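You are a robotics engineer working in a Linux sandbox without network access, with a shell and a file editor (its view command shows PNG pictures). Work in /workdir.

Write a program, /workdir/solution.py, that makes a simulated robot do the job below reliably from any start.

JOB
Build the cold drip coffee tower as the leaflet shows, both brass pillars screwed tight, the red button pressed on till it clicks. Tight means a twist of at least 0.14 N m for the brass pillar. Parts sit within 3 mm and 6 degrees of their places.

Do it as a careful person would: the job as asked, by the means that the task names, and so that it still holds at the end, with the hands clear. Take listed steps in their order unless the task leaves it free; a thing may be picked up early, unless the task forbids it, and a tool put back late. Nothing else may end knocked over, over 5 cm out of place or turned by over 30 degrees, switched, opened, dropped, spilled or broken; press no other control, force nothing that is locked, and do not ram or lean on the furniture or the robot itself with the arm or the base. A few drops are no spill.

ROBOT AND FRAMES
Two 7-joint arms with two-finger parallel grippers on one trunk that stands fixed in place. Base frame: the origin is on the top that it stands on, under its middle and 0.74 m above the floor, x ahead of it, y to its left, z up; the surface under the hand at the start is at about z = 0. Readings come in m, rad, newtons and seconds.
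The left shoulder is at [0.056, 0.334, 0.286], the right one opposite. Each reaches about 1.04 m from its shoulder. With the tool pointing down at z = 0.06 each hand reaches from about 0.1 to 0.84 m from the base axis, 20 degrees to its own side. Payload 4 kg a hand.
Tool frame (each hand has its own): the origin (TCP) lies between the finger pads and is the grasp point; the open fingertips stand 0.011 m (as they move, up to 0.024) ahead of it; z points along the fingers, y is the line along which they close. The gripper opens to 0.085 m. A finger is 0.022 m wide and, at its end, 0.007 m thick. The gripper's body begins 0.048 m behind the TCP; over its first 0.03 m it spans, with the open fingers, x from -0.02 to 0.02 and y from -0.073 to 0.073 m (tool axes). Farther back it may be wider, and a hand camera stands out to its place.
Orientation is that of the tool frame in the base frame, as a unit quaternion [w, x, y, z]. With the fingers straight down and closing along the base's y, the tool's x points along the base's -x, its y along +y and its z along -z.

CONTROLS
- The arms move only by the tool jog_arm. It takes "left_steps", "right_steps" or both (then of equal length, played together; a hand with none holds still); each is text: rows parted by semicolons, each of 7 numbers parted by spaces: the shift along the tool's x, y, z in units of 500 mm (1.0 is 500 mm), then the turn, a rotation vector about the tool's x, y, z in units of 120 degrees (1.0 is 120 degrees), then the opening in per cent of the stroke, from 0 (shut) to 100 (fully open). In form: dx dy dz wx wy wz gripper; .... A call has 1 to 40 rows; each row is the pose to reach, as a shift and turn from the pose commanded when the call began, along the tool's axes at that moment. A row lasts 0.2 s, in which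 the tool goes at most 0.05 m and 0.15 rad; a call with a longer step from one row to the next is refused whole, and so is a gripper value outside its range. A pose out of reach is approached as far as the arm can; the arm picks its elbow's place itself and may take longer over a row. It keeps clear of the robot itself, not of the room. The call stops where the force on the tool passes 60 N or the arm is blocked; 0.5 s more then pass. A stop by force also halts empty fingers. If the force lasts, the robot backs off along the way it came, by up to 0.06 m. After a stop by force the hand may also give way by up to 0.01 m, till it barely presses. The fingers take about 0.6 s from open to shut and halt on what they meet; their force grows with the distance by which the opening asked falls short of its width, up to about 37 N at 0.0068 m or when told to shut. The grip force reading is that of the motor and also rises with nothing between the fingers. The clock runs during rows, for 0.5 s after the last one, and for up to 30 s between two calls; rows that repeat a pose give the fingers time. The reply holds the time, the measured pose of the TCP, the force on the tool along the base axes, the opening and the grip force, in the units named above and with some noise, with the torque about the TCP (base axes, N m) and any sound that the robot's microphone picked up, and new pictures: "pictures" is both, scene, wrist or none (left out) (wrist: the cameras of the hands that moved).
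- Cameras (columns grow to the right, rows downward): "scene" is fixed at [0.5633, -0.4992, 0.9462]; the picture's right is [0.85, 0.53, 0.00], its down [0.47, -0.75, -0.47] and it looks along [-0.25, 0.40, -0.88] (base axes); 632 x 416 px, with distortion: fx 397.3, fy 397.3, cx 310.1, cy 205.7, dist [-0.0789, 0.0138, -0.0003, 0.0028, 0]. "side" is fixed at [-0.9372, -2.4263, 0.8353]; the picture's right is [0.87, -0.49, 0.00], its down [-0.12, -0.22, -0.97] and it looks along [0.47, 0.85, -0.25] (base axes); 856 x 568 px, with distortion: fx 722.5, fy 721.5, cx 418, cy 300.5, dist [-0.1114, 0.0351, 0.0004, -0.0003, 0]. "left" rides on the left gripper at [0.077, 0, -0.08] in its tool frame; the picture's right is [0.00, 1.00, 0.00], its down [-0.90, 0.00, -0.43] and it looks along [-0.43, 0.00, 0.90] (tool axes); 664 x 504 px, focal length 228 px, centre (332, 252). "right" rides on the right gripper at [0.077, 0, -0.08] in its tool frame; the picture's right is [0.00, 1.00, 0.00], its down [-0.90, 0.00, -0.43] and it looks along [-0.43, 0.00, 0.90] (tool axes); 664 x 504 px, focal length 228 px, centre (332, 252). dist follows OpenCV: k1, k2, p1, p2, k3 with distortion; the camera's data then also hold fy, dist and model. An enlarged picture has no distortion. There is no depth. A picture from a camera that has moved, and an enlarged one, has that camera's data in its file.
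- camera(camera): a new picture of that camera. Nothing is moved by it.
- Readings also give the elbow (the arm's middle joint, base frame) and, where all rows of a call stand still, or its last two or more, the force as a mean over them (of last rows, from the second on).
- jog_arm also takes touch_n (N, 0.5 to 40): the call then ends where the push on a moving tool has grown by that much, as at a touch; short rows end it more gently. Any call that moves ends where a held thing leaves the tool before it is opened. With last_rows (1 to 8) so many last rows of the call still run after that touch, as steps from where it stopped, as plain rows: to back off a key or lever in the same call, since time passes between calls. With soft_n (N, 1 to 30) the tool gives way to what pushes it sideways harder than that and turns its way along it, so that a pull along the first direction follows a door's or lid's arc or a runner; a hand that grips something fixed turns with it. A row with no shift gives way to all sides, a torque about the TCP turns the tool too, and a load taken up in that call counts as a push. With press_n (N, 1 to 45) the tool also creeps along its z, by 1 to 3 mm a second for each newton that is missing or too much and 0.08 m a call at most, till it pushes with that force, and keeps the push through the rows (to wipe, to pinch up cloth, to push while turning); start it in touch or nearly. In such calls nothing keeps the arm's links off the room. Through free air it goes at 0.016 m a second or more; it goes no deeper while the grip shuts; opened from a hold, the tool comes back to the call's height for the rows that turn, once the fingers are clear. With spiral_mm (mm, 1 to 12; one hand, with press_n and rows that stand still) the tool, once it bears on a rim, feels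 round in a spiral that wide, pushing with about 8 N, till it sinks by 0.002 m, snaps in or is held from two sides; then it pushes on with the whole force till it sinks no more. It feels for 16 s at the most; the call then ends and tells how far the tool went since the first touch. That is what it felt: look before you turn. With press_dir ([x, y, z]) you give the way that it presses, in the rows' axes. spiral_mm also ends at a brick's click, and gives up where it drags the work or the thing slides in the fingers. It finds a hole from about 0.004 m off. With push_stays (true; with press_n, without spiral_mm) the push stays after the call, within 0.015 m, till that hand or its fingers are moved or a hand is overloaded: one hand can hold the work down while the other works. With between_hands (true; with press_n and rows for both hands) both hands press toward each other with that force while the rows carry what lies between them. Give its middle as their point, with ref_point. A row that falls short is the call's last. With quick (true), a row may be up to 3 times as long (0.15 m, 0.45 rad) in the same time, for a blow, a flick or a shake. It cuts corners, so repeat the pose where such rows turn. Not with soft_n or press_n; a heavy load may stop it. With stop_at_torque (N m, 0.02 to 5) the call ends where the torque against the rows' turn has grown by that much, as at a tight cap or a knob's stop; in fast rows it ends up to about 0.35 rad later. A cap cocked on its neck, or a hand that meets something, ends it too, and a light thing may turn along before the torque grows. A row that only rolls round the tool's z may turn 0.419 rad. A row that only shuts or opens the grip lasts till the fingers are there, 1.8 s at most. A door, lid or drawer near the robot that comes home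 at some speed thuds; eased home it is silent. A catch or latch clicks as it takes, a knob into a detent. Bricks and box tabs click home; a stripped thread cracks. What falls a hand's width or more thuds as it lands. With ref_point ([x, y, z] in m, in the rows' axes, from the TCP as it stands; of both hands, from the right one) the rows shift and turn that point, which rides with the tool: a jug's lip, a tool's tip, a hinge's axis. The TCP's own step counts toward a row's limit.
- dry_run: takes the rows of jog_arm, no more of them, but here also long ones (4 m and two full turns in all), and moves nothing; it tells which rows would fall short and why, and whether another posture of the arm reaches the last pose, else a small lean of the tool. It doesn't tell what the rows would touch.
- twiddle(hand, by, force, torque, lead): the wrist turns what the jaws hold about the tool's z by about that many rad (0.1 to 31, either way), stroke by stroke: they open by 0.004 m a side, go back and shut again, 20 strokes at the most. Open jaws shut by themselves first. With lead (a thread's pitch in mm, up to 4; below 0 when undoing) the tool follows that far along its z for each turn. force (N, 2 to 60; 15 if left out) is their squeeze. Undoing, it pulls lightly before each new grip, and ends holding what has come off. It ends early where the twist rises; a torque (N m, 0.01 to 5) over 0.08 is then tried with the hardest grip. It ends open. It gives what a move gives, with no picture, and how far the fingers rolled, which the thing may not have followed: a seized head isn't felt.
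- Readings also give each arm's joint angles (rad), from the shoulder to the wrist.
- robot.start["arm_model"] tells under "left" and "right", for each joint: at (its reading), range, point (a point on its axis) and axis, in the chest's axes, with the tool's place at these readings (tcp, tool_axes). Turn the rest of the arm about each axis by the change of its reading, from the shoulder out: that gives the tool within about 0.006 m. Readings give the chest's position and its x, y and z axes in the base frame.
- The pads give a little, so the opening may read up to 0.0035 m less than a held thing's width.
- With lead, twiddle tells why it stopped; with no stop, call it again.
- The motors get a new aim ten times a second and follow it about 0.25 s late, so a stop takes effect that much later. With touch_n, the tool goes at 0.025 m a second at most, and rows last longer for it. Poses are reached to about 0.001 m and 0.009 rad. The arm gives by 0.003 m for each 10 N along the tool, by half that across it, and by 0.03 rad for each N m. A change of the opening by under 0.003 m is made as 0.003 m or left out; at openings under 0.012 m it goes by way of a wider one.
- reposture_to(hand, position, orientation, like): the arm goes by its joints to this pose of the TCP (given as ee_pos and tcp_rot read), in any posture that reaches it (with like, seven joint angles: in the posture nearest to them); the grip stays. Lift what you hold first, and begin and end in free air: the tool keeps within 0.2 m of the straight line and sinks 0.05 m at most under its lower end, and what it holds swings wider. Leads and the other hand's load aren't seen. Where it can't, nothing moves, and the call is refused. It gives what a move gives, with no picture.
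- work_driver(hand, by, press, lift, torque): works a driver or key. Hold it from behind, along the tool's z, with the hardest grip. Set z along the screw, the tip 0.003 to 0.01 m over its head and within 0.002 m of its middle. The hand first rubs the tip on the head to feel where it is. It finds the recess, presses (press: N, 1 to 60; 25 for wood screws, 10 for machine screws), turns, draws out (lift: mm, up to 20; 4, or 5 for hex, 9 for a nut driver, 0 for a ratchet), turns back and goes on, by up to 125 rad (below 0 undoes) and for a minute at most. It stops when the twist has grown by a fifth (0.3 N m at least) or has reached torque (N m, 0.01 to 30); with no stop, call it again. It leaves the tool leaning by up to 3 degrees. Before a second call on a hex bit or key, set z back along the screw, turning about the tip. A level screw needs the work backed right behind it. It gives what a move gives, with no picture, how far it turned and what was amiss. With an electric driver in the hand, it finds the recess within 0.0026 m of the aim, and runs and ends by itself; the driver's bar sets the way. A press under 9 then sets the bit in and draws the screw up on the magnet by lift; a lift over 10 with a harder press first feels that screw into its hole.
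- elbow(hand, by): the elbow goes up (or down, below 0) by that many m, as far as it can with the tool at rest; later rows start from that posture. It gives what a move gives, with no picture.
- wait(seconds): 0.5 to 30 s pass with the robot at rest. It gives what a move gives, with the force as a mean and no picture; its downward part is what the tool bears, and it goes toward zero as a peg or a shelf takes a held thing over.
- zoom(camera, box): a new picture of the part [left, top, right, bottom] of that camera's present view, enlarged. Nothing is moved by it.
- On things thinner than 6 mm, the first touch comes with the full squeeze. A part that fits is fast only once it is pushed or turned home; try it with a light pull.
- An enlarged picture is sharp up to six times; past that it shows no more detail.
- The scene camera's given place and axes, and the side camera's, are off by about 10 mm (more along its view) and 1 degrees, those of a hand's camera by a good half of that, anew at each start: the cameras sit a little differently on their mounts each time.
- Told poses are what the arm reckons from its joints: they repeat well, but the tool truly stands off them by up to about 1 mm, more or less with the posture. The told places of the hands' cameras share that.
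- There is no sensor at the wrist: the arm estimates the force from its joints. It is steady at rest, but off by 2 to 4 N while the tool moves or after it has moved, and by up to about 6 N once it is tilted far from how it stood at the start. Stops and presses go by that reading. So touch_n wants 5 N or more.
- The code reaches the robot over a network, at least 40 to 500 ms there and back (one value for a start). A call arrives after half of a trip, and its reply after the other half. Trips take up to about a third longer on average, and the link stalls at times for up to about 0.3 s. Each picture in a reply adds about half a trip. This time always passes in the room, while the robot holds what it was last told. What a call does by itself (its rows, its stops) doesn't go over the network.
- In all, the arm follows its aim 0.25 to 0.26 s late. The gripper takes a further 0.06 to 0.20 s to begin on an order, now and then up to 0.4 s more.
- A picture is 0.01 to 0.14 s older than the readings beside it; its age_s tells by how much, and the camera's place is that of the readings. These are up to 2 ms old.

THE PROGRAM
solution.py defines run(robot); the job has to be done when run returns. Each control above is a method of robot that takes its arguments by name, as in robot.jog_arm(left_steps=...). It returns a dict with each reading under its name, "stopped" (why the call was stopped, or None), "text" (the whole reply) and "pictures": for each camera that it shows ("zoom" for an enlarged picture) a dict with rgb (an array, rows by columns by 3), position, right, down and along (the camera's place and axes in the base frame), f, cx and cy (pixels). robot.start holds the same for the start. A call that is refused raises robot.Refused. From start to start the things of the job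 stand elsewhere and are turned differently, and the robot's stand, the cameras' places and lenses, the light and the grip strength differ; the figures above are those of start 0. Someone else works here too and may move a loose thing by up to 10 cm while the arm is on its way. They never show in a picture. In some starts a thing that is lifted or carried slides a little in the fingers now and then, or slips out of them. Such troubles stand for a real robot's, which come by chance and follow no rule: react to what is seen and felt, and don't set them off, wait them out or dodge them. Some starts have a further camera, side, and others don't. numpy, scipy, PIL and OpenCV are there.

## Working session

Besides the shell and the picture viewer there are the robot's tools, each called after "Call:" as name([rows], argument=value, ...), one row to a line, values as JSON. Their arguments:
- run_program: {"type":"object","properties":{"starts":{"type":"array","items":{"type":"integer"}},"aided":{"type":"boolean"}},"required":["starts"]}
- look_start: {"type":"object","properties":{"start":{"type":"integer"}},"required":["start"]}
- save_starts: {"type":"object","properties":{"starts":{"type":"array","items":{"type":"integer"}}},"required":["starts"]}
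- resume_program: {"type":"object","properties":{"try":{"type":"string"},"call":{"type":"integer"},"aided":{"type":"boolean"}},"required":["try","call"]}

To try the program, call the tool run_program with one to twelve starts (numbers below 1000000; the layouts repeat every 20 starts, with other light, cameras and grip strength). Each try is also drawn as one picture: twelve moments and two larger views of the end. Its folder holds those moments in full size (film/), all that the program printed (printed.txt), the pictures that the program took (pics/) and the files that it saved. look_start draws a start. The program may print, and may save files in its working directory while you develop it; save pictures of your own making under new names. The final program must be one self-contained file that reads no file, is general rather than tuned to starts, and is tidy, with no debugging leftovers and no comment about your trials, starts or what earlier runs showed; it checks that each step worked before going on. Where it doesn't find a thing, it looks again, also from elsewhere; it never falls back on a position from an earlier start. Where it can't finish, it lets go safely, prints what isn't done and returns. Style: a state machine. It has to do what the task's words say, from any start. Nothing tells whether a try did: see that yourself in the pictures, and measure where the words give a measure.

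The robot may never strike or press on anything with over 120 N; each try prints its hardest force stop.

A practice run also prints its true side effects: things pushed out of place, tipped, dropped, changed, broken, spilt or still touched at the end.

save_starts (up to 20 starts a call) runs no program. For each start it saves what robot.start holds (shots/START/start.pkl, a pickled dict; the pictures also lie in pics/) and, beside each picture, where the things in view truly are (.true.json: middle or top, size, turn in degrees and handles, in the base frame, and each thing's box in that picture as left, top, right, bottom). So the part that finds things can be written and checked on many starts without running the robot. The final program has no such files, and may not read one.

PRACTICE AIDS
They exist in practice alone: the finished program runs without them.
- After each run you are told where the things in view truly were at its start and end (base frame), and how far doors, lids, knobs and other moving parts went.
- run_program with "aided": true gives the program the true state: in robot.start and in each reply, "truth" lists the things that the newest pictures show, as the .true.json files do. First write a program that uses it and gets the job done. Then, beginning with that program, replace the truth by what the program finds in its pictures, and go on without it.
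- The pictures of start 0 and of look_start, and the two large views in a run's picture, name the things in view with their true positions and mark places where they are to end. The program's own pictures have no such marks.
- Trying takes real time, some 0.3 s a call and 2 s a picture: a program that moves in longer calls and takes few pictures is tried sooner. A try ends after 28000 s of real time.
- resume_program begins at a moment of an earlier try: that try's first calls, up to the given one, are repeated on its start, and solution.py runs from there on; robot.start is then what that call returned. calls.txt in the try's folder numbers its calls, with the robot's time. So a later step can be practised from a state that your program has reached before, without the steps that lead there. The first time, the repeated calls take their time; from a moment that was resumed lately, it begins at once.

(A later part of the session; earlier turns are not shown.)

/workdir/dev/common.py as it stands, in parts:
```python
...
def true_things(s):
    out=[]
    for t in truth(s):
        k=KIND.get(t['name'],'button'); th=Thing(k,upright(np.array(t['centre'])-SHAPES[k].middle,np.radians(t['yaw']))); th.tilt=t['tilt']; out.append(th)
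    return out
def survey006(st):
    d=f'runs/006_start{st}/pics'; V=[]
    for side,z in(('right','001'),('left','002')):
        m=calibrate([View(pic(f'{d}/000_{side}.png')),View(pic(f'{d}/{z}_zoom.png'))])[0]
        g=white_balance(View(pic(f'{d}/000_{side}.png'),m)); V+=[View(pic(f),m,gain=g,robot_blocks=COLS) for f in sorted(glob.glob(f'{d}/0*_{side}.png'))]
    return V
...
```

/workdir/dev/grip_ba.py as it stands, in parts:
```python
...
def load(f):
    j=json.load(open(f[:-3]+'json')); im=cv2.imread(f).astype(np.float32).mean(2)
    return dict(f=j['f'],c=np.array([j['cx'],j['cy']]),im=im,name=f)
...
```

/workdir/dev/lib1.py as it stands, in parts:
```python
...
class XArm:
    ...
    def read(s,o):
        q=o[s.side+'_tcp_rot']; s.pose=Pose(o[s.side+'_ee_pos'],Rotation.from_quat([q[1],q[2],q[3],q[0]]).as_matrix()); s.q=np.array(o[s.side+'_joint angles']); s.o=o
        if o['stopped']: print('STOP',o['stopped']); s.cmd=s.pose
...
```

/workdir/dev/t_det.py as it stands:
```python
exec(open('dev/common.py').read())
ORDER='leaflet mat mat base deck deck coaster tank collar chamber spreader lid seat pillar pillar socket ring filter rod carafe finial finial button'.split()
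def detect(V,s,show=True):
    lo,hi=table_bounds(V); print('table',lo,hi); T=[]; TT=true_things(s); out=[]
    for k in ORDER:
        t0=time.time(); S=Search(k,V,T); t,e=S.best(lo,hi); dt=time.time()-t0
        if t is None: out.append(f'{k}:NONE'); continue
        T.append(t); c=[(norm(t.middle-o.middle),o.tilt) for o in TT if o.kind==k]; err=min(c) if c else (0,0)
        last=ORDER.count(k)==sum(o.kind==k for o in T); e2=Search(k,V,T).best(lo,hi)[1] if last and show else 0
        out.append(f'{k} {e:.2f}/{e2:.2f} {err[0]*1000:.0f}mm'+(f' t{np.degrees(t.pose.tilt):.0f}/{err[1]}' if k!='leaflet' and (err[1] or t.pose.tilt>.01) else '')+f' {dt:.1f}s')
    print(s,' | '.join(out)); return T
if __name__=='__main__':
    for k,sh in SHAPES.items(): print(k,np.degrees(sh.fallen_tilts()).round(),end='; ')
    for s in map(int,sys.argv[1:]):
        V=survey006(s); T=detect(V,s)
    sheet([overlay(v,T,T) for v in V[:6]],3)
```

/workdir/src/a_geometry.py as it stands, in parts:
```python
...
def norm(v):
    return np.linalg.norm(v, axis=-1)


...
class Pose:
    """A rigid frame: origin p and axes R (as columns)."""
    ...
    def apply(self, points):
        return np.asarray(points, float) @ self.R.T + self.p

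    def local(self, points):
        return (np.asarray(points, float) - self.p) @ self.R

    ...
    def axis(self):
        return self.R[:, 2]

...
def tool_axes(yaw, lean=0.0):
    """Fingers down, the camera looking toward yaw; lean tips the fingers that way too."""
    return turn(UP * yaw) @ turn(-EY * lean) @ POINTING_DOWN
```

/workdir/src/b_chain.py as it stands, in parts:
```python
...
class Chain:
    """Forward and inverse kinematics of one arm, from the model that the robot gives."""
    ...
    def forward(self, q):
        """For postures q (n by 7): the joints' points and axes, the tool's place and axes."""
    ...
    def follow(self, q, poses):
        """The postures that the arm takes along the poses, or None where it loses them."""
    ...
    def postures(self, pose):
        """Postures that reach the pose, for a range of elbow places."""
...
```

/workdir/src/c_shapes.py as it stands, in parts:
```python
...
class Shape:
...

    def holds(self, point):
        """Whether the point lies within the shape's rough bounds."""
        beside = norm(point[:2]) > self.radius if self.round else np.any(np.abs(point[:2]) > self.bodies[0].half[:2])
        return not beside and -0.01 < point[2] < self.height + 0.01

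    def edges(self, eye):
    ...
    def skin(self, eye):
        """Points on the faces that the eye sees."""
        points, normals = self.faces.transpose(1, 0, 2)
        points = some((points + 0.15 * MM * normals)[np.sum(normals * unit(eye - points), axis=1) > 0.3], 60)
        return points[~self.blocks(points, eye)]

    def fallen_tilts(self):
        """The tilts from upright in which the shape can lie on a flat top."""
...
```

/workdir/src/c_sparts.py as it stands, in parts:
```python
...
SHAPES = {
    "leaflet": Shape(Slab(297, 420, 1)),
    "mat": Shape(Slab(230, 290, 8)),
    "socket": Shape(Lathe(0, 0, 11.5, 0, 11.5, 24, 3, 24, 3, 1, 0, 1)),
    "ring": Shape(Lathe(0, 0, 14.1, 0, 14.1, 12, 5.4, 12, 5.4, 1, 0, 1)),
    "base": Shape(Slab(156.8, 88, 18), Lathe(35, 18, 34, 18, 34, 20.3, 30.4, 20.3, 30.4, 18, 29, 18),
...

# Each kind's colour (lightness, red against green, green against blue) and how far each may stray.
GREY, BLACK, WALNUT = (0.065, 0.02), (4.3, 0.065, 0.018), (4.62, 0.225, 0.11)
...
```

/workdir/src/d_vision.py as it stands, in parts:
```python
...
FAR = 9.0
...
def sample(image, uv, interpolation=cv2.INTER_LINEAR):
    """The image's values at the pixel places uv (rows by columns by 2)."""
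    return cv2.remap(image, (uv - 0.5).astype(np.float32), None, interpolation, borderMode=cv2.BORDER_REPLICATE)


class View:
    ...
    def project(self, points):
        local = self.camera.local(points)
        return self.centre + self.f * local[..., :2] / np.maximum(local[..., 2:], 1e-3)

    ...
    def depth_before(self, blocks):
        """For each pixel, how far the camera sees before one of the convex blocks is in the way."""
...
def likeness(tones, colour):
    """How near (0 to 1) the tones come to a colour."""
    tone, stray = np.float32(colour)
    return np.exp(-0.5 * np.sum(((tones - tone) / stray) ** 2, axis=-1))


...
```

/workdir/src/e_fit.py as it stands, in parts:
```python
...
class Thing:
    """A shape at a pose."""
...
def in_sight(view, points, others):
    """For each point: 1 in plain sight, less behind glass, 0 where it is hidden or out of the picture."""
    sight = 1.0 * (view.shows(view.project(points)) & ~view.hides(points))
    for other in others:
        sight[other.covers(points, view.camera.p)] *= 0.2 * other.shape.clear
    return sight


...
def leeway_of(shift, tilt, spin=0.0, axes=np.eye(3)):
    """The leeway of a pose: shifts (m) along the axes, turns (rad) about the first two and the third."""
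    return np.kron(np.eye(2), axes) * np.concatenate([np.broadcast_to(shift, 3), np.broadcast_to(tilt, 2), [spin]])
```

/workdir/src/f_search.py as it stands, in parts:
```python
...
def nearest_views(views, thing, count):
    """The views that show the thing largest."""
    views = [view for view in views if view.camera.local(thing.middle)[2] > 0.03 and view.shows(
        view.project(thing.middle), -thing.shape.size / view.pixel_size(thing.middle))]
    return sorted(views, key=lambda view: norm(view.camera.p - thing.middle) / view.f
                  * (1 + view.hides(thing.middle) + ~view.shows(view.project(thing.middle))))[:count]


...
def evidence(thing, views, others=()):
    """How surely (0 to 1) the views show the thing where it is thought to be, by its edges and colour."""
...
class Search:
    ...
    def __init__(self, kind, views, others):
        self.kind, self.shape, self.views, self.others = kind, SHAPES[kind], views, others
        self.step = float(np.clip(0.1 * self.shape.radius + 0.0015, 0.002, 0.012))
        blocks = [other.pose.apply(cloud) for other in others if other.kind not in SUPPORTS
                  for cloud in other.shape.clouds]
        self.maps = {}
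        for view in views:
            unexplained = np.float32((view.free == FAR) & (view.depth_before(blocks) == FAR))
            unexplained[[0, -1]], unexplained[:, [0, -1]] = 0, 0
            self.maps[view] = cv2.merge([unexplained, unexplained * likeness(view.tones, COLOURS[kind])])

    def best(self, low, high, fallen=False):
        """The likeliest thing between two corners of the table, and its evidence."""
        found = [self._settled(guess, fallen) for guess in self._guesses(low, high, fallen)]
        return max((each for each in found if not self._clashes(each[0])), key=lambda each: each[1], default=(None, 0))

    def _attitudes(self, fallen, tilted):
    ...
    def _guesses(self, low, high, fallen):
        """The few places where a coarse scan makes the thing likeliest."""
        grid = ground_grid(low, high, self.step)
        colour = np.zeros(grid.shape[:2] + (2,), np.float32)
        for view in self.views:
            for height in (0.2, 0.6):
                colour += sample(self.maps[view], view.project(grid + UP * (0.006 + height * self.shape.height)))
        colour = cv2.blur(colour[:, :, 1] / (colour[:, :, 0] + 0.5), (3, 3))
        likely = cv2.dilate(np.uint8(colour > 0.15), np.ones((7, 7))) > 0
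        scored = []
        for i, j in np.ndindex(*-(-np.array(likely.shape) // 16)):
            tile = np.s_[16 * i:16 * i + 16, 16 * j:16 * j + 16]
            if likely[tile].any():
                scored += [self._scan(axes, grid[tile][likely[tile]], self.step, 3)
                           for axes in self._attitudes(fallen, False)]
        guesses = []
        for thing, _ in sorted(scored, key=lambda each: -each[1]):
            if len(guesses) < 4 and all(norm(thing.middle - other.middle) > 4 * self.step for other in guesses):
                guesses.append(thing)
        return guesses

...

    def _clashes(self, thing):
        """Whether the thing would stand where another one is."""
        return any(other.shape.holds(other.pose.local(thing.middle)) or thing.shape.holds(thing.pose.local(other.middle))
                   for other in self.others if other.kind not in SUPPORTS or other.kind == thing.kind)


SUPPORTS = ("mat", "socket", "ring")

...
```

View /workdir/dev/leaflet.png

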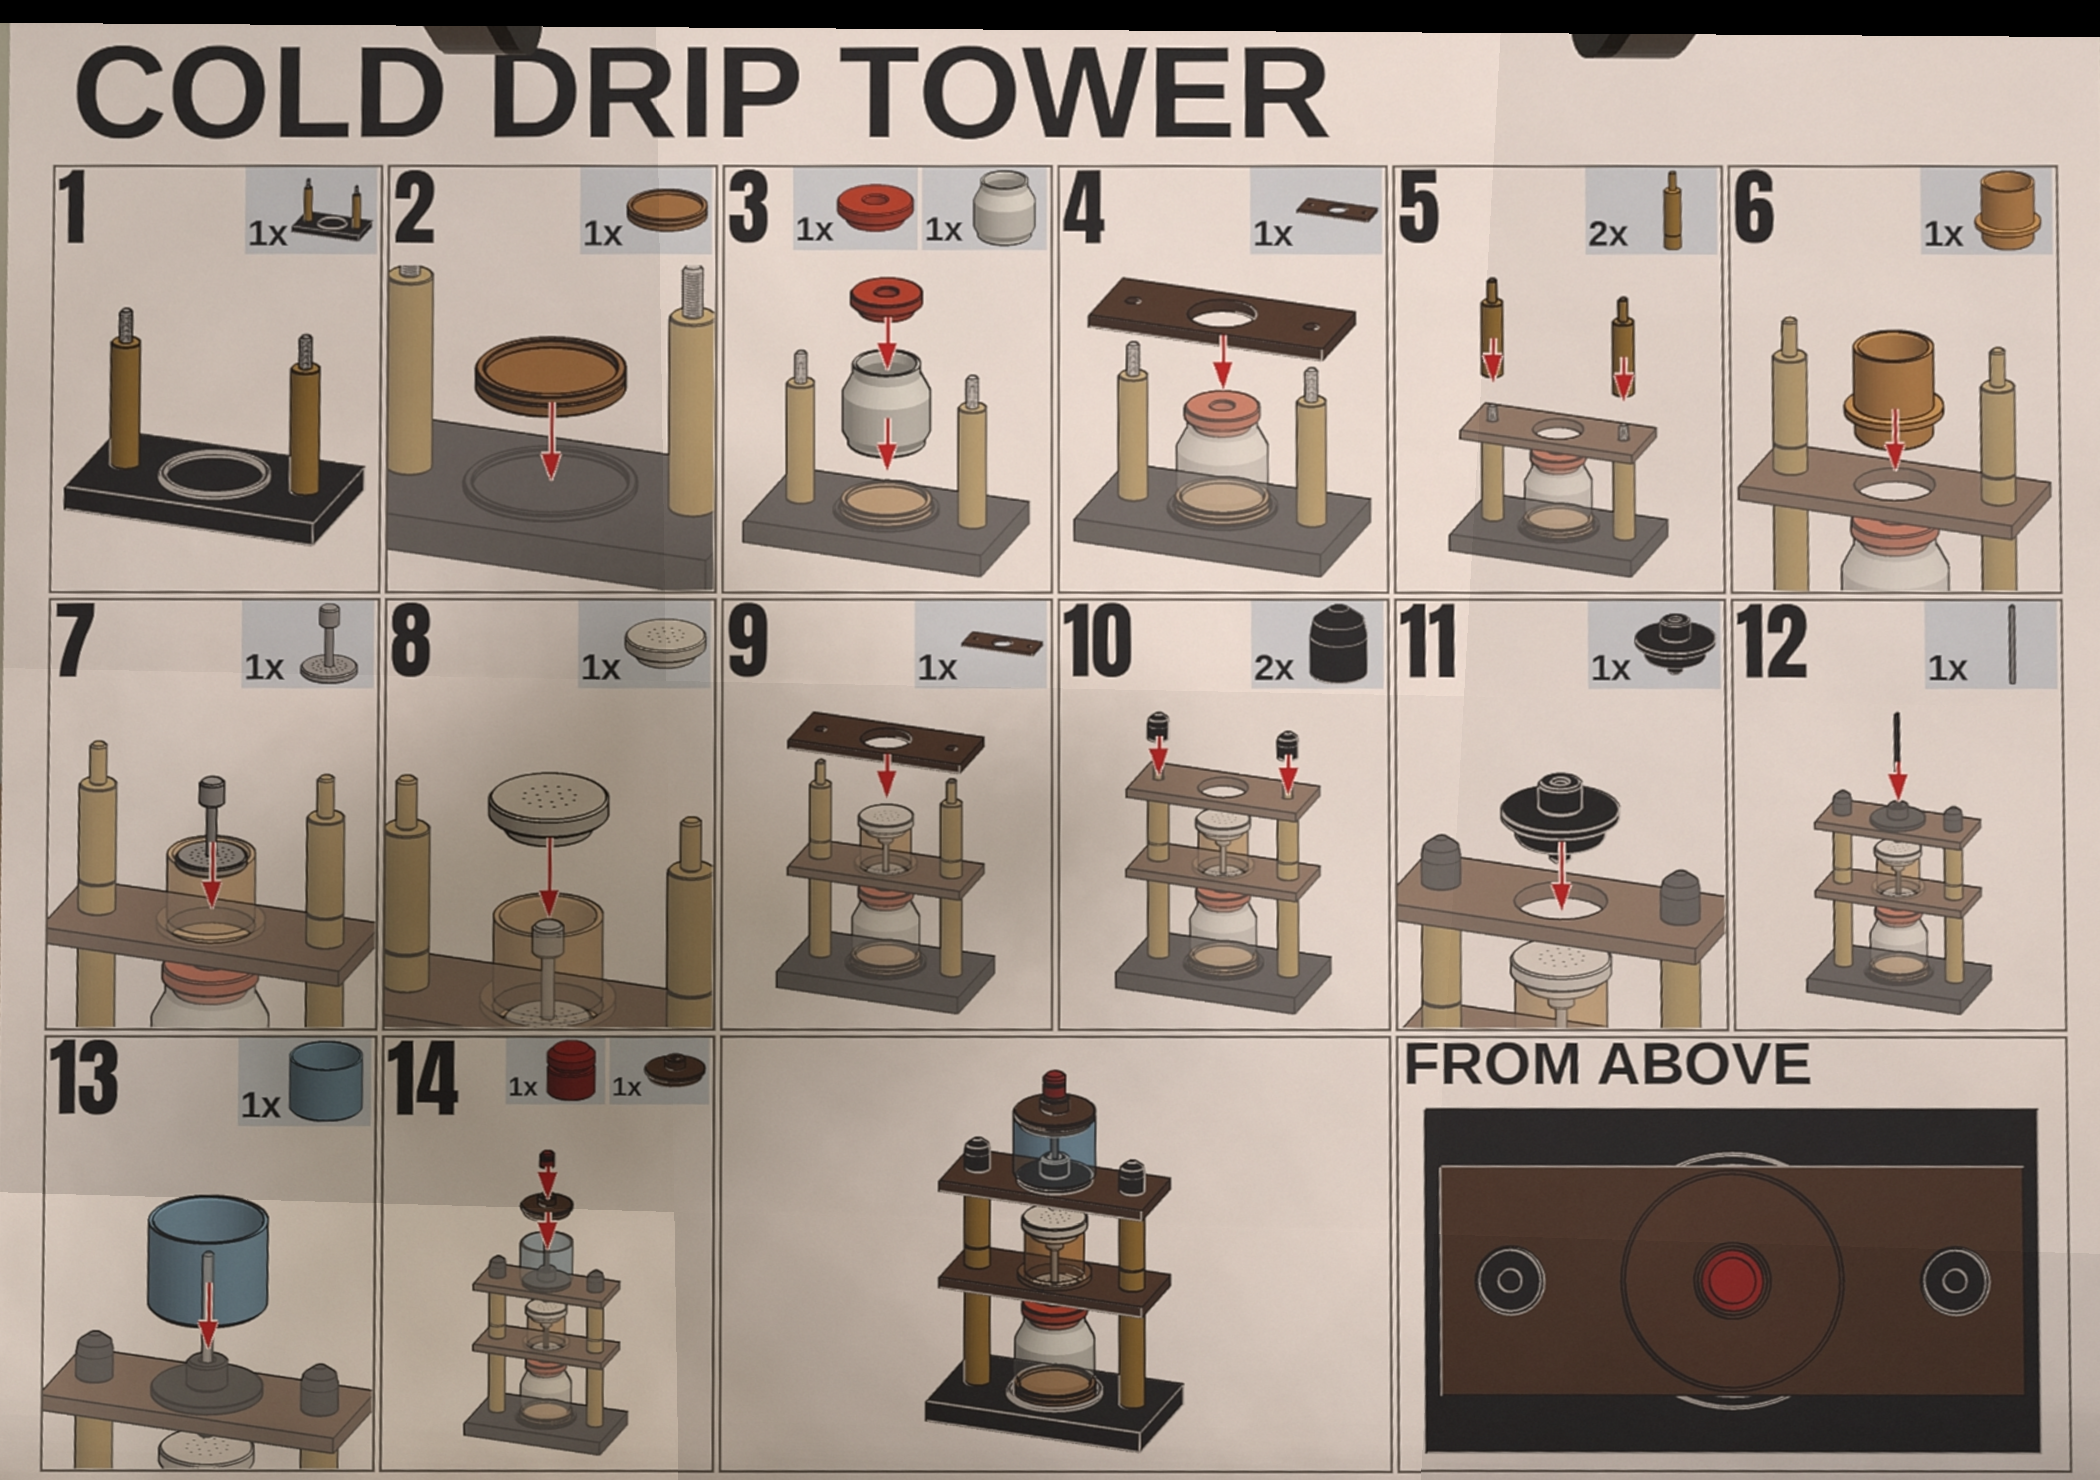

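```bash
cd /workdir; cat > dev/t_det2.py <<'E'
exec(open('dev/common.py').read())
for s in range(4):
    V=survey006(s); TT=true_things(s)
    r=[t for t in TT if t.kind=='rod'][0]; TT.append(Thing('socket',r.pose))
    out=[]
    for t in TT:
        O=[o for o in TT if o is not t]
        vs=nearest_views(V,t,4); t2=t.at(fit(t,vs,leeway_of([.003,.003,.001],0,.03),O,.003))
        cols=[]
        for v in vs:
            sk=t2.pose.apply(t.shape.skin(t2.pose.local(v.camera.p))); sk=sk[in_sight(v,sk,O)>.5]
            if len(sk):
                tn=sample(v.tones,v.project(sk)[None])[0]; cols.append((likeness(tn,COLOURS[t.kind]).mean(),np.median(tn,0)))
        if t.kind in('deck','lid','socket','rod','carafe','base','pillar'): print(s,t.kind,'%.2f'%evidence(t2,vs,O),(t2.pose.p-t.pose.p)*1000,' '.join('%.2f%s'%c for c in cols))
E
python3 dev/t_det2.py
```

```text
0 base 0.54 [-0.566  0.106 -0.954] 0.45[4.769 0.074 0.011] 0.58[4.378 0.072 0.024] 0.62[4.579 0.076 0.013] 0.62[4.507 0.068 0.014]
0 carafe 0.37 [-0.21  -0.623 -0.588] 0.85[4.98  0.043 0.04 ] 0.89[4.947 0.049 0.044] 0.85[4.977 0.047 0.038] 0.79[5.119 0.045 0.044]
0 deck 0.62 [ 0.004  0.376 -1.03 ] 0.51[4.811 0.209 0.081] 0.86[4.644 0.232 0.108] 0.73[4.735 0.227 0.098] 0.70[4.46  0.222 0.115]
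0 deck 0.59 [ 0.7    1.095 -2.047] 0.84[4.658 0.234 0.108] 0.76[4.536 0.239 0.124] 0.77[4.612 0.235 0.122] 0.81[4.515 0.227 0.118]
0 rod 0.46 [-0.557 -1.199 -1.71 ] 0.64[5.183 0.065 0.024] 0.90[4.673 0.081 0.04 ] 0.46[4.66  0.135 0.086] 0.41[4.753 0.145 0.092]
0 lid 0.30 [-0.767  0.759  1.455] 0.19[4.929 0.174 0.048] 0.05[5.045 0.148 0.033] 0.29[4.824 0.184 0.054] 0.66[4.735 0.23  0.087]
0 pillar 0.56 [ 0.113  0.818 -1.489] 0.84[4.832 0.244 0.379] 0.53[4.63  0.218 0.277] 0.52[4.611 0.224 0.348] 0.58[4.512 0.214 0.325]
0 socket 0.35 [-1.016 -1.37   0.222] 0.97[4.877 0.064 0.024] 0.86[4.741 0.065 0.024] 0.68[4.626 0.062 0.027] 0.79[4.699 0.062 0.023]
1 base 0.61 [ 0.992 -1.269 -0.311] 0.66[4.584 0.062 0.009] 0.65[4.554 0.066 0.017] 0.45[4.704 0.066 0.003] 0.38[4.67  0.072 0.012]
1 carafe 0.42 [ 1.338 -0.555  1.897] 0.78[5.132 0.052 0.045] 0.66[5.092 0.097 0.074] 0.63[5.004 0.094 0.079] 0.47[5.211 0.098 0.086]
1 deck 0.53 [-1.411 -1.666 -0.873] 0.37[4.877 0.201 0.073] 0.23[4.915 0.194 0.066] 0.87[4.642 0.227 0.106] 0.19[4.859 0.18  0.06 ]
1 deck 0.66 [-1.255 -0.912 -0.552] 0.30[4.863 0.194 0.066] 0.86[4.697 0.224 0.106] 0.74[4.635 0.217 0.096] 0.74[4.522 0.235 0.127]
1 rod 0.53 [ 1.713 -0.335 -0.119] 0.75[5.111 0.069 0.038] 0.85[4.783 0.066 0.028] 0.62[4.707 0.113 0.066] 0.36[4.977 0.139 0.085]
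1 lid 0.38 [-0.725 -1.225  1.298] 0.81[4.536 0.224 0.102] 0.23[4.819 0.165 0.048] 0.36[4.683 0.183 0.066] 0.74[4.55  0.235 0.112]
1 pillar 0.57 [ 0.24  -1.424 -0.431] 0.85[4.745 0.249 0.415] 0.87[4.796 0.236 0.388] 0.43[4.584 0.202 0.26 ] 0.57[4.57  0.203 0.299]
1 socket 0.34 [ 1.232 -0.887  0.987] 0.83[5.063 0.062 0.021] 0.66[4.664 0.057 0.026] 0.69[4.59  0.048 0.021] 0.75[4.942 0.055 0.015]
2 base 0.50 [ 0.78   0.544 -0.305] 0.58[4.675 0.069 0.016] 0.60[4.445 0.067 0.019] 0.68[4.538 0.067 0.012] 0.30[4.871 0.078 0.013]
2 carafe 0.48 [ 3.246  0.389 -0.597] 0.57[5.046 0.12  0.093]
2 deck 0.58 [-1.26   0.844  0.779] 0.48[4.784 0.206 0.083] 0.84[4.575 0.225 0.112] 0.45[4.807 0.199 0.079] 0.73[4.66  0.218 0.1  ]
2 deck 0.68 [-1.55  0.7   0.41] 0.58[4.754 0.204 0.085] 0.47[4.792 0.195 0.078] 0.79[4.605 0.23  0.115] 0.60[4.439 0.226 0.132]
2 rod 0.53 [ 1.679 -1.08  -1.674] 0.89[4.754 0.068 0.042] 0.75[4.62  0.064 0.032] 0.47[4.778 0.132 0.073] 0.48[4.61  0.134 0.081]
2 lid 0.37 [ 1.666 -2.663 -0.874] 0.81[4.496 0.207 0.096] 0.90[4.539 0.227 0.116] 0.58[4.697 0.202 0.091] 0.73[4.566 0.238 0.123]
2 pillar 0.57 [-1.598 -0.103  0.567] 0.17[5.652 0.075 0.127] 0.53[4.607 0.235 0.361] 0.59[4.475 0.205 0.292] 0.36[4.544 0.196 0.261]
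2 socket 0.34 [ 1.927 -1.203 -2.007] 0.92[4.841 0.064 0.03 ] 0.76[4.786 0.063 0.027] 0.78[4.667 0.059 0.024] 0.49[4.478 0.059 0.033]
3 base 0.58 [-0.2    1.233 -1.136] 0.43[4.593 0.066 0.014] 0.43[4.788 0.07  0.009] 0.60[4.608 0.065 0.021] 0.64[4.633 0.063 0.007]
3 carafe 0.24 [-0.288  0.033 -0.951] 0.76[4.949 0.077 0.061] 0.68[5.04  0.088 0.081] 0.64[5.008 0.084 0.076] 0.63[5.075 0.089 0.084]
3 deck 0.66 [-0.001  1.755 -0.746] 0.68[4.789 0.215 0.09 ] 0.54[4.821 0.206 0.084] 0.75[4.74  0.22  0.103] 0.66[4.596 0.224 0.125]
3 deck 0.62 [ 0.151  1.988 -1.701] 0.80[4.626 0.234 0.127] 0.87[4.671 0.228 0.113] 0.70[4.612 0.234 0.128] 0.80[4.62  0.233 0.12 ]
3 rod 0.49 [-0.92  -0.124 -2.77 ] 0.63[5.2   0.077 0.027] 0.82[4.819 0.073 0.033] 0.72[4.635 0.093 0.052] 0.60[4.685 0.114 0.069]
3 lid 0.53 [-1.172  0.563 -1.438] 0.87[4.511 0.235 0.117] 0.76[4.407 0.204 0.112] 0.74[4.391 0.216 0.116] 0.69[4.372 0.222 0.119]
3 pillar 0.58 [ 0.365  1.288 -1.236] 0.64[4.762 0.244 0.451] 0.63[4.822 0.256 0.44 ] 0.48[4.565 0.193 0.262] 0.64[4.597 0.219 0.365]
3 socket 0.37 [-1.124  0.174  0.136] 0.94[4.913 0.064 0.023] 0.87[4.845 0.061 0.022] 0.71[4.679 0.056 0.025] 0.67[4.612 0.052 0.029]
```

```bash
cd /workdir; python3 - <<'E'
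import re
s=open('src/c_sparts.py').read()
i=s.index("# Each kind's colour")
s=s[:i]+'''# Each kind's colour (lightness, red against green, green against blue) in the shade and in the sheen,
# and how far it may stray from the line between them.
GREY = (0.065, 0.02)
BLACK = (4.15, *GREY), (4.5, *GREY), (0.22, 0.05, 0.04)
WALNUT = (4.4, 0.232, 0.125), (4.95, 0.185, 0.06), (0.18, 0.045, 0.025)
WOOD = (4.7, 0.215, 0.16), (5.0, 0.215, 0.155), (0.3, 0.04, 0.035)
COLOURS = {
    "leaflet": ((5.3, 0.08, 0.04), (5.5, 0.08, 0.04), (0.2, 0.04, 0.04)),
    "mat": ((4.9, *GREY), (5.1, *GREY), (0.25, 0.04, 0.03)),
    "socket": ((4.65, *GREY), (5.0, *GREY), (0.25, 0.04, 0.03)),
    "ring": ((4.75, *GREY), (5.1, *GREY), (0.25, 0.04, 0.03)),
    "base": ((4.35, *GREY), (4.7, *GREY), (0.2, 0.04, 0.035)),
    "coaster": ((4.9, 0.275, 0.22), (5.2, 0.265, 0.21), (0.25, 0.04, 0.03)),
    "carafe": ((4.85, 0.07, 0.06), (5.15, 0.07, 0.06), (0.25, 0.07, 0.05)),
    "collar": ((4.65, 0.68, 0.175), (5.0, 0.68, 0.175), (0.3, 0.14, 0.07)),
    "deck": WALNUT,
    "pillar": ((4.45, 0.2, 0.28), (4.85, 0.25, 0.42), (0.4, 0.07, 0.09)),
    "chamber": ((4.45, 0.37, 0.25), (4.75, 0.37, 0.25), (0.25, 0.1, 0.08)),
    "filter": ((4.9, *GREY), (5.4, *GREY), (0.35, 0.05, 0.04)),
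    "spreader": ((5.45, 0.078, 0.035), (5.6, 0.078, 0.035), (0.2, 0.05, 0.04)),
    "finial": BLACK,
    "seat": BLACK,
    "rod": ((4.6, 0.085, 0.045), (5.2, 0.07, 0.03), (0.3, 0.06, 0.05)),
    "tank": ((4.5, -0.1, -0.045), (4.85, -0.1, -0.045), (0.3, 0.1, 0.06)),
    "lid": WALNUT,
    "button": ((4.4, 0.64, 0.04), (4.75, 0.6, 0.04), (0.35, 0.2, 0.07)),
}
'''
open('src/c_sparts.py','w').write(s)
s=open('src/d_vision.py').read()
s=s.replace('''    tone, stray = np.float32(colour)
    return np.exp(-0.5 * np.sum(((tones - tone) / stray) ** 2, axis=-1))''','''    shade, sheen, stray = np.float32(colour)
    offset, run = (tones - shade) / stray, (sheen - shade) / stray
    offset -= np.clip(offset @ run / (run @ run), 0, 1)[..., None] * run
    return np.exp(-0.5 * np.sum(offset ** 2, axis=-1))''')
open('src/d_vision.py','w').write(s)
s=open('src/c_shapes.py').read()
s=s.replace('''    def holds(self, point):
        """Whether the point lies within the shape's rough bounds."""
        beside = norm(point[:2]) > self.radius if self.round else np.any(np.abs(point[:2]) > self.bodies[0].half[:2])
        return not beside and -0.01 < point[2] < self.height + 0.01
''','''    def outside(self, points):
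        """How far the points lie beside the shape's outline, seen along its axis."""
        if self.round:
            return norm(points[..., :2]) - self.radius
        return np.max(np.abs(points[..., :2]) - self.bodies[0].half[:2], axis=-1)
''')
open('src/c_shapes.py','w').write(s)
s=open('src/f_search.py').read()
s=s.replace('''            unexplained = np.float32((view.free == FAR) & (view.depth_before(blocks) == FAR))
''','''            unexplained = np.float32((view.free == FAR) & (view.depth_before(blocks) == FAR))
            unexplained = cv2.erode(unexplained, np.ones((5, 5)))
''')
s=s.replace('''        return max((each for each in found if not self._clashes(each[0])), key=lambda each: each[1], default=(None, 0))
''','''        return max((each for each in found if self._vacant(each[0].middle)), key=lambda each: each[1], default=(None, 0))
''')
s=s.replace('''        likely = cv2.dilate(np.uint8(colour > 0.15), np.ones((7, 7))) > 0
''','''        likely = (cv2.dilate(np.uint8(colour > 0.15), np.ones((7, 7))) > 0) & self._vacant(grid)
''')
i=s.index("    def _clashes"); j=s.index("SUPPORTS = (")
s=s[:i]+'''    def _vacant(self, places):
        """Whether the thing's middle can be at each of the places, for all the other things."""
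        vacant = np.ones(places.shape[:-1], bool)
        for other in self.others:
            if other.kind == self.kind or other.kind not in SUPPORTS and other.pose.tilt < 0.5:
                vacant &= other.shape.outside(other.pose.local(places)) > min(0.3 * self.shape.radius, 0.02)
        return vacant


'''+s[j:]
open('src/f_search.py','w').write(s)
s=open('dev/t_det.py').read()
s=s.replace("    for k,sh in SHAPES.items(): print(k,np.degrees(sh.fallen_tilts()).round(),end='; ')\n","").replace("socket ring filter rod carafe","filter ring rod socket carafe")
open('dev/t_det.py','w').write(s)
E
export OMP_NUM_THREADS=1 OPENBLAS_NUM_THREADS=1; (python3 dev/t_det.py 0 1 > /tmp/a.txt &  python3 dev/t_det.py 2 3 > /tmp/b.txt; wait); cat /tmp/a.txt /tmp/b.txt
```

```text
table [-0.06 -0.54] [0.72 0.64]
0 leaflet 0.81/0.21 0mm 1.4s | mat 0.74/0.00 0mm 1.1s | mat 0.53/0.27 0mm 0.9s | base 0.56/0.16 1mm 8.0s | deck 0.62/0.00 1mm 4.5s | deck 0.58/0.27 2mm 4.4s | coaster 0.63/0.20 1mm 1.0s | tank 0.67/0.00 2mm 0.6s | collar 0.87/0.07 2mm 1.0s | chamber 0.58/0.05 2mm 1.9s | spreader 0.89/0.16 1mm 1.0s | lid 0.49/0.35 3mm 1.4s | seat 0.64/0.12 2mm 1.4s | pillar 0.56/0.00 2mm 3.4s | pillar 0.54/0.17 54mm 3.5s | filter 0.45/0.22 1mm 1.6s | ring 0.62/0.35 0mm 1.2s | rod 0.32/0.27 263mm 3.5s | socket 0.35/0.34 0mm 1.3s | carafe 0.37/0.28 1mm 2.5s | finial 0.68/0.00 2mm 1.1s | finial 0.47/0.25 2mm 1.0s | button 0.77/0.00 0mm 0.7s
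table [-0.06 -0.59] [0.63 0.59]
1 leaflet 0.73/0.19 0mm 1.5s | mat 0.64/0.00 0mm 1.0s | mat 0.60/0.28 0mm 0.8s | base 0.65/0.22 2mm 6.3s | deck 0.66/0.00 2mm 3.0s | deck 0.64/0.19 2mm 2.6s | coaster 0.65/0.16 3mm t18/0 1.1s | tank 0.76/0.17 2mm 1.0s | collar 0.84/0.09 1mm 0.9s | chamber 0.61/0.11 2mm 1.3s | spreader 0.91/0.33 2mm 1.2s | lid 0.46/0.25 2mm t17/13 1.2s | seat 0.66/0.10 1mm 1.4s | pillar 0.58/0.00 2mm 2.6s | pillar 0.55/0.17 56mm 2.4s | filter 0.53/0.21 2mm 1.5s | ring 0.56/0.41 0mm 1.2s | rod 0.36/0.25 2mm 3.2s | socket 0.32/0.25 0mm 1.2s | carafe 0.42/0.30 3mm 2.2s | finial 0.73/0.00 2mm 0.9s | finial 0.69/0.26 2mm 0.9s | button 0.70/0.00 0mm 0.7s
table [-0.06 -0.55] [0.63 0.64]
2 leaflet 0.63/0.19 0mm 1.6s | mat 0.73/0.00 0mm 1.0s | mat 0.57/0.22 0mm 0.8s | base 0.51/0.14 2mm 7.9s | deck 0.68/0.00 2mm 3.3s | deck 0.58/0.20 2mm 3.0s | coaster 0.65/0.29 2mm 1.0s | tank 0.74/0.00 5mm 0.8s | collar 0.78/0.06 5mm 0.9s | chamber 0.59/0.07 2mm 1.7s | spreader 0.89/0.28 3mm 1.0s | lid 0.36/0.21 4mm t0/11 1.3s | seat 0.54/0.12 3mm 1.3s | pillar 0.65/0.00 2mm 2.8s | pillar 0.61/0.18 55mm 2.8s | filter 0.44/0.25 2mm 1.6s | ring 0.44/0.32 0mm 1.2s | rod 0.27/0.21 228mm 3.2s | socket 0.33/0.29 0mm 1.5s | carafe 0.49/0.28 3mm 2.3s | finial 0.71/0.00 2mm 1.1s | finial 0.39/0.10 5mm 1.1s | button 0.65/0.00 0mm 0.7s
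table [-0.06 -0.54] [0.72 0.64]
3 leaflet 0.83/0.15 0mm 1.5s | mat 0.56/0.00 0mm 1.0s | mat 0.56/0.23 0mm 0.8s | base 0.62/0.11 2mm 7.4s | deck 0.66/0.00 2mm 3.3s | deck 0.61/0.16 3mm 3.0s | coaster 0.65/0.21 2mm 1.1s | tank 0.64/0.16 1mm t13/14 1.1s | collar 0.87/0.09 3mm 1.0s | chamber 0.57/0.07 1mm 1.8s | spreader 0.88/0.22 2mm 1.2s | lid 0.53/0.35 2mm 1.3s | seat 0.64/0.12 1mm 1.4s | pillar 0.58/0.00 54mm 3.1s | pillar 0.57/0.15 2mm 3.2s | filter 0.38/0.25 2mm 1.6s | ring 0.65/0.42 0mm 1.1s | rod 0.50/0.38 646mm 3.2s | socket 0.39/0.35 0mm 1.3s | carafe 0.34/0.35 571mm t0/17 2.3s | finial 0.78/0.00 2mm 0.9s | finial 0.69/0.16 2mm 0.9s | button 0.68/0.00 0mm 0.5s
```

```bash
cd /workdir; python3 - <<'E'
import pickle,numpy as np
np.set_printoptions(precision=3,suppress=True,linewidth=170)
s=pickle.load(open('shots/0/start.pkl','rb'))
print(list(s.keys())); m=s['arm_model']['right']
for k,v in m.items(): print(k,np.array(v).tolist() if not isinstance(v,str) else v)
print({k:(v.shape if hasattr(v,'shape') else v) for k,v in s['pictures']['right'].items()})
for i in range(0,40,7):
    s=pickle.load(open(f'shots/{i}/start.pkl','rb')); print(s['chest position'],s['right_ee_pos'],s['left_ee_pos'],s['right_joint angles'],s['left_joint angles'])
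E
head -c 1500 runs/010_start23/calls.txt; ls runs/010_start23 runs/010_start23/pics | head -30; grep -rh -i -A3 "dry" runs/*/printed.txt | head -20 | cut -c1-600
```

```text
['stopped', 'text', 'time', 'left_ee_pos', 'left_tcp_rot', 'left_wrist_force', 'left_ft_torque', 'left_grip_width', 'left_gripper_force', 'left_joint angles', 'left_elbow', 'right_ee_pos', 'right_tcp_rot', 'right_wrist_force', 'right_ft_torque', 'right_grip_width', 'right_gripper_force', 'right_joint angles', 'right_elbow', 'chest position', 'chest axes', 'pictures', 'arm_model']
at [0.39846, 0.20717, -0.33755, 1.51564, 0.06894, 1.42995, 2.40262]
range [[-3.05433, 3.05433], [-2.19911, 2.19911], [-3.05433, 3.05433], [0.03491, 2.53073], [-3.05433, 3.05433], [-2.04204, 2.04204], [-3.05433, 3.05433]]
point [[0.06, -0.33, -0.1283], [0.0621, -0.335, 0.0], [0.1044, -0.324, 0.2059], [0.1401, -0.3025, 0.4122], [0.2884, -0.1588, 0.3835], [0.3658, -0.088, 0.3687], [0.3658, -0.0878, 0.2012]]
axis [[0.0, 0.0, 1.0], [-0.388, 0.9217, 0.0], [-0.1896, -0.0798, -0.9786], [-0.6648, 0.7439, 0.0681], [-0.7319, -0.6668, 0.1399], [-0.6735, 0.7392, -0.0001], [-0.0004, -0.0002, 1.0]]
slides [False, False, False, False, False, False, False]
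tcp [0.3658, -0.0878, 0.0592]
tool_axes [[-1.0, 0.0, -0.0004], [0.0, 1.0, 0.0002], [0.0004, 0.0002, -1.0]]
{'position': (3,), 'right': (3,), 'down': (3,), 'along': (3,), 'f': 227.5, 'cx': 332.0, 'cy': 252.0, 'age_s': 0.114, 'rgb': (504, 664, 3)}
[-0.0, -0.0002, 0.2857] [0.3658, -0.0878, 0.3449] [0.3982, 0.2303, 0.3218] [0.398, 0.208, -0.337, 1.515, 0.07, 1.429, 2.403] [-0.735, 0.557, -1.613, 1.667, 0.557, 1.51, 2.218]
[-0.0001, 0.0, 0.2858] [0.4897, -0.2364, 0.2512] [0.5294, 0.3007, 0.2708] [-0.422, 0.552, -1.009, 1.576, 0.482, 1.281, 2.482] [-0.586, 0.7, -1.213, 1.422, 0.653, 1.459, 2.527]
[-0.0001, -0.0001, 0.2857] [0.4227, -0.1821, 0.3416] [0.4376, 0.1414, 0.3461] [-0.218, 0.279, -0.801, 1.51, 0.201, 1.438, 2.55] [0.154, 0.295, -0.426, 1.412, 0.12, 1.461, 2.566]
[-0.0002, 0.0, 0.286] [0.4773, -0.2602, 0.2832] [0.4256, 0.1723, 0.3469] [-0.59, 0.576, -1.237, 1.557, 0.552, 1.401, 2.45] [-0.077, 0.265, -0.639, 1.477, 0.159, 1.452, 2.578]
[0.0, -0.0001, 0.2857] [0.4872, -0.2411, 0.3304] [0.5027, 0.2066, 0.2768] [-0.494, 0.541, -1.189, 1.396, 0.499, 1.529, 2.482] [-0.255, 0.517, -0.848, 1.454, 0.391, 1.346, 2.527]
[-0.0, 0.0001, 0.2857] [0.3718, -0.0569, 0.2971] [0.4194, 0.3452, 0.2575] [0.567, 0.278, -0.201, 1.573, 0.059, 1.297, 2.367] [0.99, 0.421, 1.435, 1.857, -0.442, 1.255, -2.562]
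1 0.1 s zoom
2 0.2 s zoom
3 1.8 s jog_arm
4 3.7 s jog_arm
5 4.8 s jog_arm
6 4.8 s zoom
7 6.6 s jog_arm
8 6.7 s zoom
9 9.7 s jog_arm
10 9.7 s zoom
11 11.5 s jog_arm
12 11.6 s zoom
13 13.4 s jog_arm
14 13.5 s zoom
15 16.5 s jog_arm
16 16.5 s zoom
17 17.9 s jog_arm
18 17.9 s zoom
19 20.1 s jog_arm
20 20.1 s zoom
21 22.9 s jog_arm
22 25.2 s jog_arm
23 26.4 s jog_arm
24 26.4 s zoom
25 28.2 s jog_arm
26 28.3 s zoom
27 31.2 s jog_arm
28 31.3 s zoom
29 33.1 s jog_arm
30 33.1 s zoom
31 35.1 s jog_arm
32 35.1 s zoom
33 38.1 s jog_arm
34 38.1 s zoom
35 39.5 s jog_arm
36 39.6 s zoom
37 41.6 s jog_arm
38 41.6 s zoom
runs/010_start23:
cal_left.json
cal_left.png
cal_right.json
cal_right.png
calls.txt
film
film.png
left0a.json
left0a.png
left1a.json
left1a.png
left2a.json
left2a.png
left3a.json
left3a.png
left4a.json
left4a.png
left6a.json
left6a.png
left7a.json
left7a.png
left8a.json
left8a.png
pics
printed.txt
right0a.json
right0a.png
right1a.json
right1a.png
```

```bash
cd /workdir; cat > /tmp/k.py <<'E'
exec(open('dev/common.py').read())
s=pickle.load(open('shots/0/start.pkl','rb'))
for side in('right','left'):
    C=Chain(s['arm_model'][side],Pose(s['chest position'])); q0=np.array(s[side+'_joint angles']); p=np.array(s[side+'_ee_pos'])
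    print(side,C.shoulder,C.upper,C.fore,C.hand,'az',np.degrees(np.arctan2(*(p-C.shoulder)[1::-1])))
    for sg in(1,-1):
        Q=C.follow(q0,[Pose(p,tool_axes(np.radians(sg*y))) for y in range(0,181,5)]); print(sg,Q[::9,6],Q[-1])
    q=C.postures(Pose(p,tool_axes(0))); P=C.forward(q)[0]
    for a,b in zip(q[::2],P[::2]): print(a,b[3])
E
python3 /tmp/k.py; python3 - <<'E'
import json,glob
for f in sorted(glob.glob('/workdir/runs/006_start0/pics/*.json')):
    if 'true' in f: continue
    j=json.load(open(f)); print(f[-16:],j['position'],j['down'])
E
cat runs/006_start0/printed.txt | cut -c1-200 | head -20
```

```text
right [ 0.06  -0.33   0.286] 0.4207666570164858 0.3143244500028862 0.309500027594807 az 38.40298105780327
1 [2.402 3.161 3.915 4.661 5.393] [ 0.027  0.286 -0.858  1.504  0.217  1.451  5.393]
-1 [ 2.402  1.64   0.876  0.11  -0.656] [ 0.709  0.187  0.052  1.526 -0.01   1.428 -0.656]
[-0.082  0.975 -2.01   1.5    0.95   1.972  1.457] [ 0.403 -0.373  0.527]
[-0.191  0.74  -1.725  1.497  0.741  1.729  1.697] [ 0.332 -0.396  0.601]
[-0.202  0.497 -1.386  1.497  0.488  1.548  1.97 ] [ 0.249 -0.38   0.658]
[ 0.108  0.26  -0.734  1.506  0.175  1.443  2.294] [ 0.164 -0.326  0.693]
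[ 1.247  0.213  0.735  1.543 -0.143  1.441  2.637] [ 0.096 -0.244  0.696]
[ 1.643  0.425  1.459  1.553 -0.423  1.541  2.96 ] [ 0.058 -0.151  0.666]
[ 2.995 -0.978  1.091  1.548  0.929  1.977  1.454] [ 0.403 -0.372  0.525]
[ 2.866 -0.735  1.362  1.551  0.726  1.724  1.704] [ 0.33  -0.396  0.602]
[ 2.827 -0.466  1.699  1.552  0.462  1.53   2.008] [ 0.238 -0.375  0.664]
[-1.957 -0.248 -2.394  1.508 -0.169  1.452  2.709] [ 0.085 -0.225  0.693]
[-1.639 -0.822 -1.235  1.499 -0.807  1.864 -2.893] [ 0.072 -0.018  0.568]
left [0.06  0.33  0.286] 0.42081194131442295 0.31441478269784695 0.30950008410908136 az -16.394126271010787
1 [ 2.219  1.642  1.009  0.306 -0.433] [-0.409  0.182 -0.82   1.672  0.136  1.346 -0.433]
-1 [2.219 2.798 3.4   4.02  4.645] [-0.361  1.195 -2.301  1.673  1.018  2.19   4.645]
[ 1.202  0.957  2.148  1.719 -0.823  1.935 -2.293] [0.199 0.012 0.524]
[ 1.354  0.699  1.914  1.721 -0.655  1.67  -2.564] [0.133 0.064 0.604]
[ 1.443  0.412  1.64   1.722 -0.414  1.46  -2.889] [0.094 0.158 0.669]
[-0.537  0.221 -1.     1.67   0.19   1.355  2.649] [0.13  0.381 0.697]
[-0.74   0.48  -1.521  1.666  0.482  1.464  2.311] [0.192 0.465 0.662]
[-0.678  0.741 -1.805  1.666  0.72   1.656  2.011] [0.269 0.515 0.6  ]
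[-0.538  0.99  -2.057  1.669  0.902  1.912  1.743] [0.352 0.521 0.521]
[-1.933 -0.831 -1.165  1.669 -0.77   1.797 -2.426] [0.163 0.032 0.565]
[-1.838 -0.573 -1.428  1.667 -0.566  1.567 -2.703] [0.111 0.102 0.636]
[-1.882 -0.322 -1.783  1.667 -0.319  1.412 -3.001] [0.09  0.193 0.683]
[ 2.286 -0.302  1.733  1.721  0.304  1.379  2.536] [0.148 0.411 0.689]
[ 2.319 -0.603  1.397  1.721  0.593  1.545  2.166] [0.227 0.494 0.636]
[ 2.455 -0.871  1.158  1.718  0.799  1.781  1.871] [0.312 0.524 0.561]
cs/000_left.json [0.3212, 0.2315, 0.4017] [0.9024, 0.0015, 0.4307]
s/000_right.json [0.2881, -0.0878, 0.4249] [0.9028, 0.0003, 0.4299]
s/000_scene.json [0.5633, -0.4992, 0.9462] [0.4671, -0.75, -0.4682]
cs/000_side.json [-0.9372, -2.4263, 0.8353] [-0.1207, -0.2171, -0.9686]
cs/001_zoom.json [0.2881, -0.0878, 0.4249] [0.9028, 0.0001, 0.4299]
cs/002_zoom.json [0.3212, 0.2315, 0.4017] [0.9024, 0.0016, 0.4309]
s/005_right.json [0.399, -0.0799, 0.3997] [0.9398, -0.1657, 0.2989]
s/008_right.json [0.4597, -0.3303, 0.4003] [0.7298, -0.6143, 0.3003]
s/010_right.json [0.2691, -0.4403, 0.4002] [-0.3249, -0.8966, 0.3009]
s/013_right.json [0.199, -0.1204, 0.3997] [0.3228, -0.8968, 0.3027]
cs/017_left.json [0.3803, 0.141, 0.4004] [0.9404, 0.1626, 0.2988]
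cs/020_left.json [0.4201, 0.3417, 0.4001] [0.8266, 0.4773, 0.2982]
cs/022_left.json [0.1893, 0.1614, 0.3998] [0.3269, 0.8965, 0.2992]
right rep dq 0.34 t 4.4 qerr 0.05 perr [ 0.1  0.5 -0.5] [ 0.445  0.476 -0.049  1.236 -0.066  1.541  2.484]
taken 9.2
right rep dq 0.59 t 7.5 qerr 0.03 perr [ 0.1 -0.4  0.1] [-0.131  0.436  0.028  1.297 -0.087  1.531  2.608]
taken 15.8
right rep dq 0.77 t 11.0 qerr 0.03 perr [-0.3  0.5  0. ] [-0.869 -0.068  0.021  1.925 -0.122  1.358  2.143]
taken 21.1
right rep dq 0.8 t 14.5 qerr 0.01 perr [-0.4  0.3  0. ] [-0.086 -0.26  -0.457  2.046 -0.258  1.333  1.62 ]
taken 26.8
right rep dq 1.39 t 19.6 qerr 0.01 perr [-0.3  0.2 -0.5] [-1.477  0.103 -1.454  1.773  0.101  1.358  2.642]
left rep dq 1.39 t 24.1 qerr 0.02 perr [0.2 0.2 0.1] [ 0.061  0.415 -0.49   1.384  0.105  1.499  2.429]
taken 37.6
left rep dq 0.51 t 27.1 qerr 0.0 perr [ 0.3  0.6 -0.1] [-0.454  0.408 -0.471  1.393  0.11   1.506  2.609]
taken 41.6
left rep dq 0.83 t 31.1 qerr 0.04 perr [-0.6 -0.1 -0.5] [-0.075 -0.323 -0.298  2.098 -0.236  1.375  1.765]
taken 46.5
time: 31.1
left_ee_pos: [0.2117, 0.2211, 0.3096]
left_tcp_rot: [-0.055, -0.571, 0.818, -0.042]
left_wrist_force: [1.2, -1.5, 0.7]
left_ft_torque: [0.29, 0.24, 0.05]
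```

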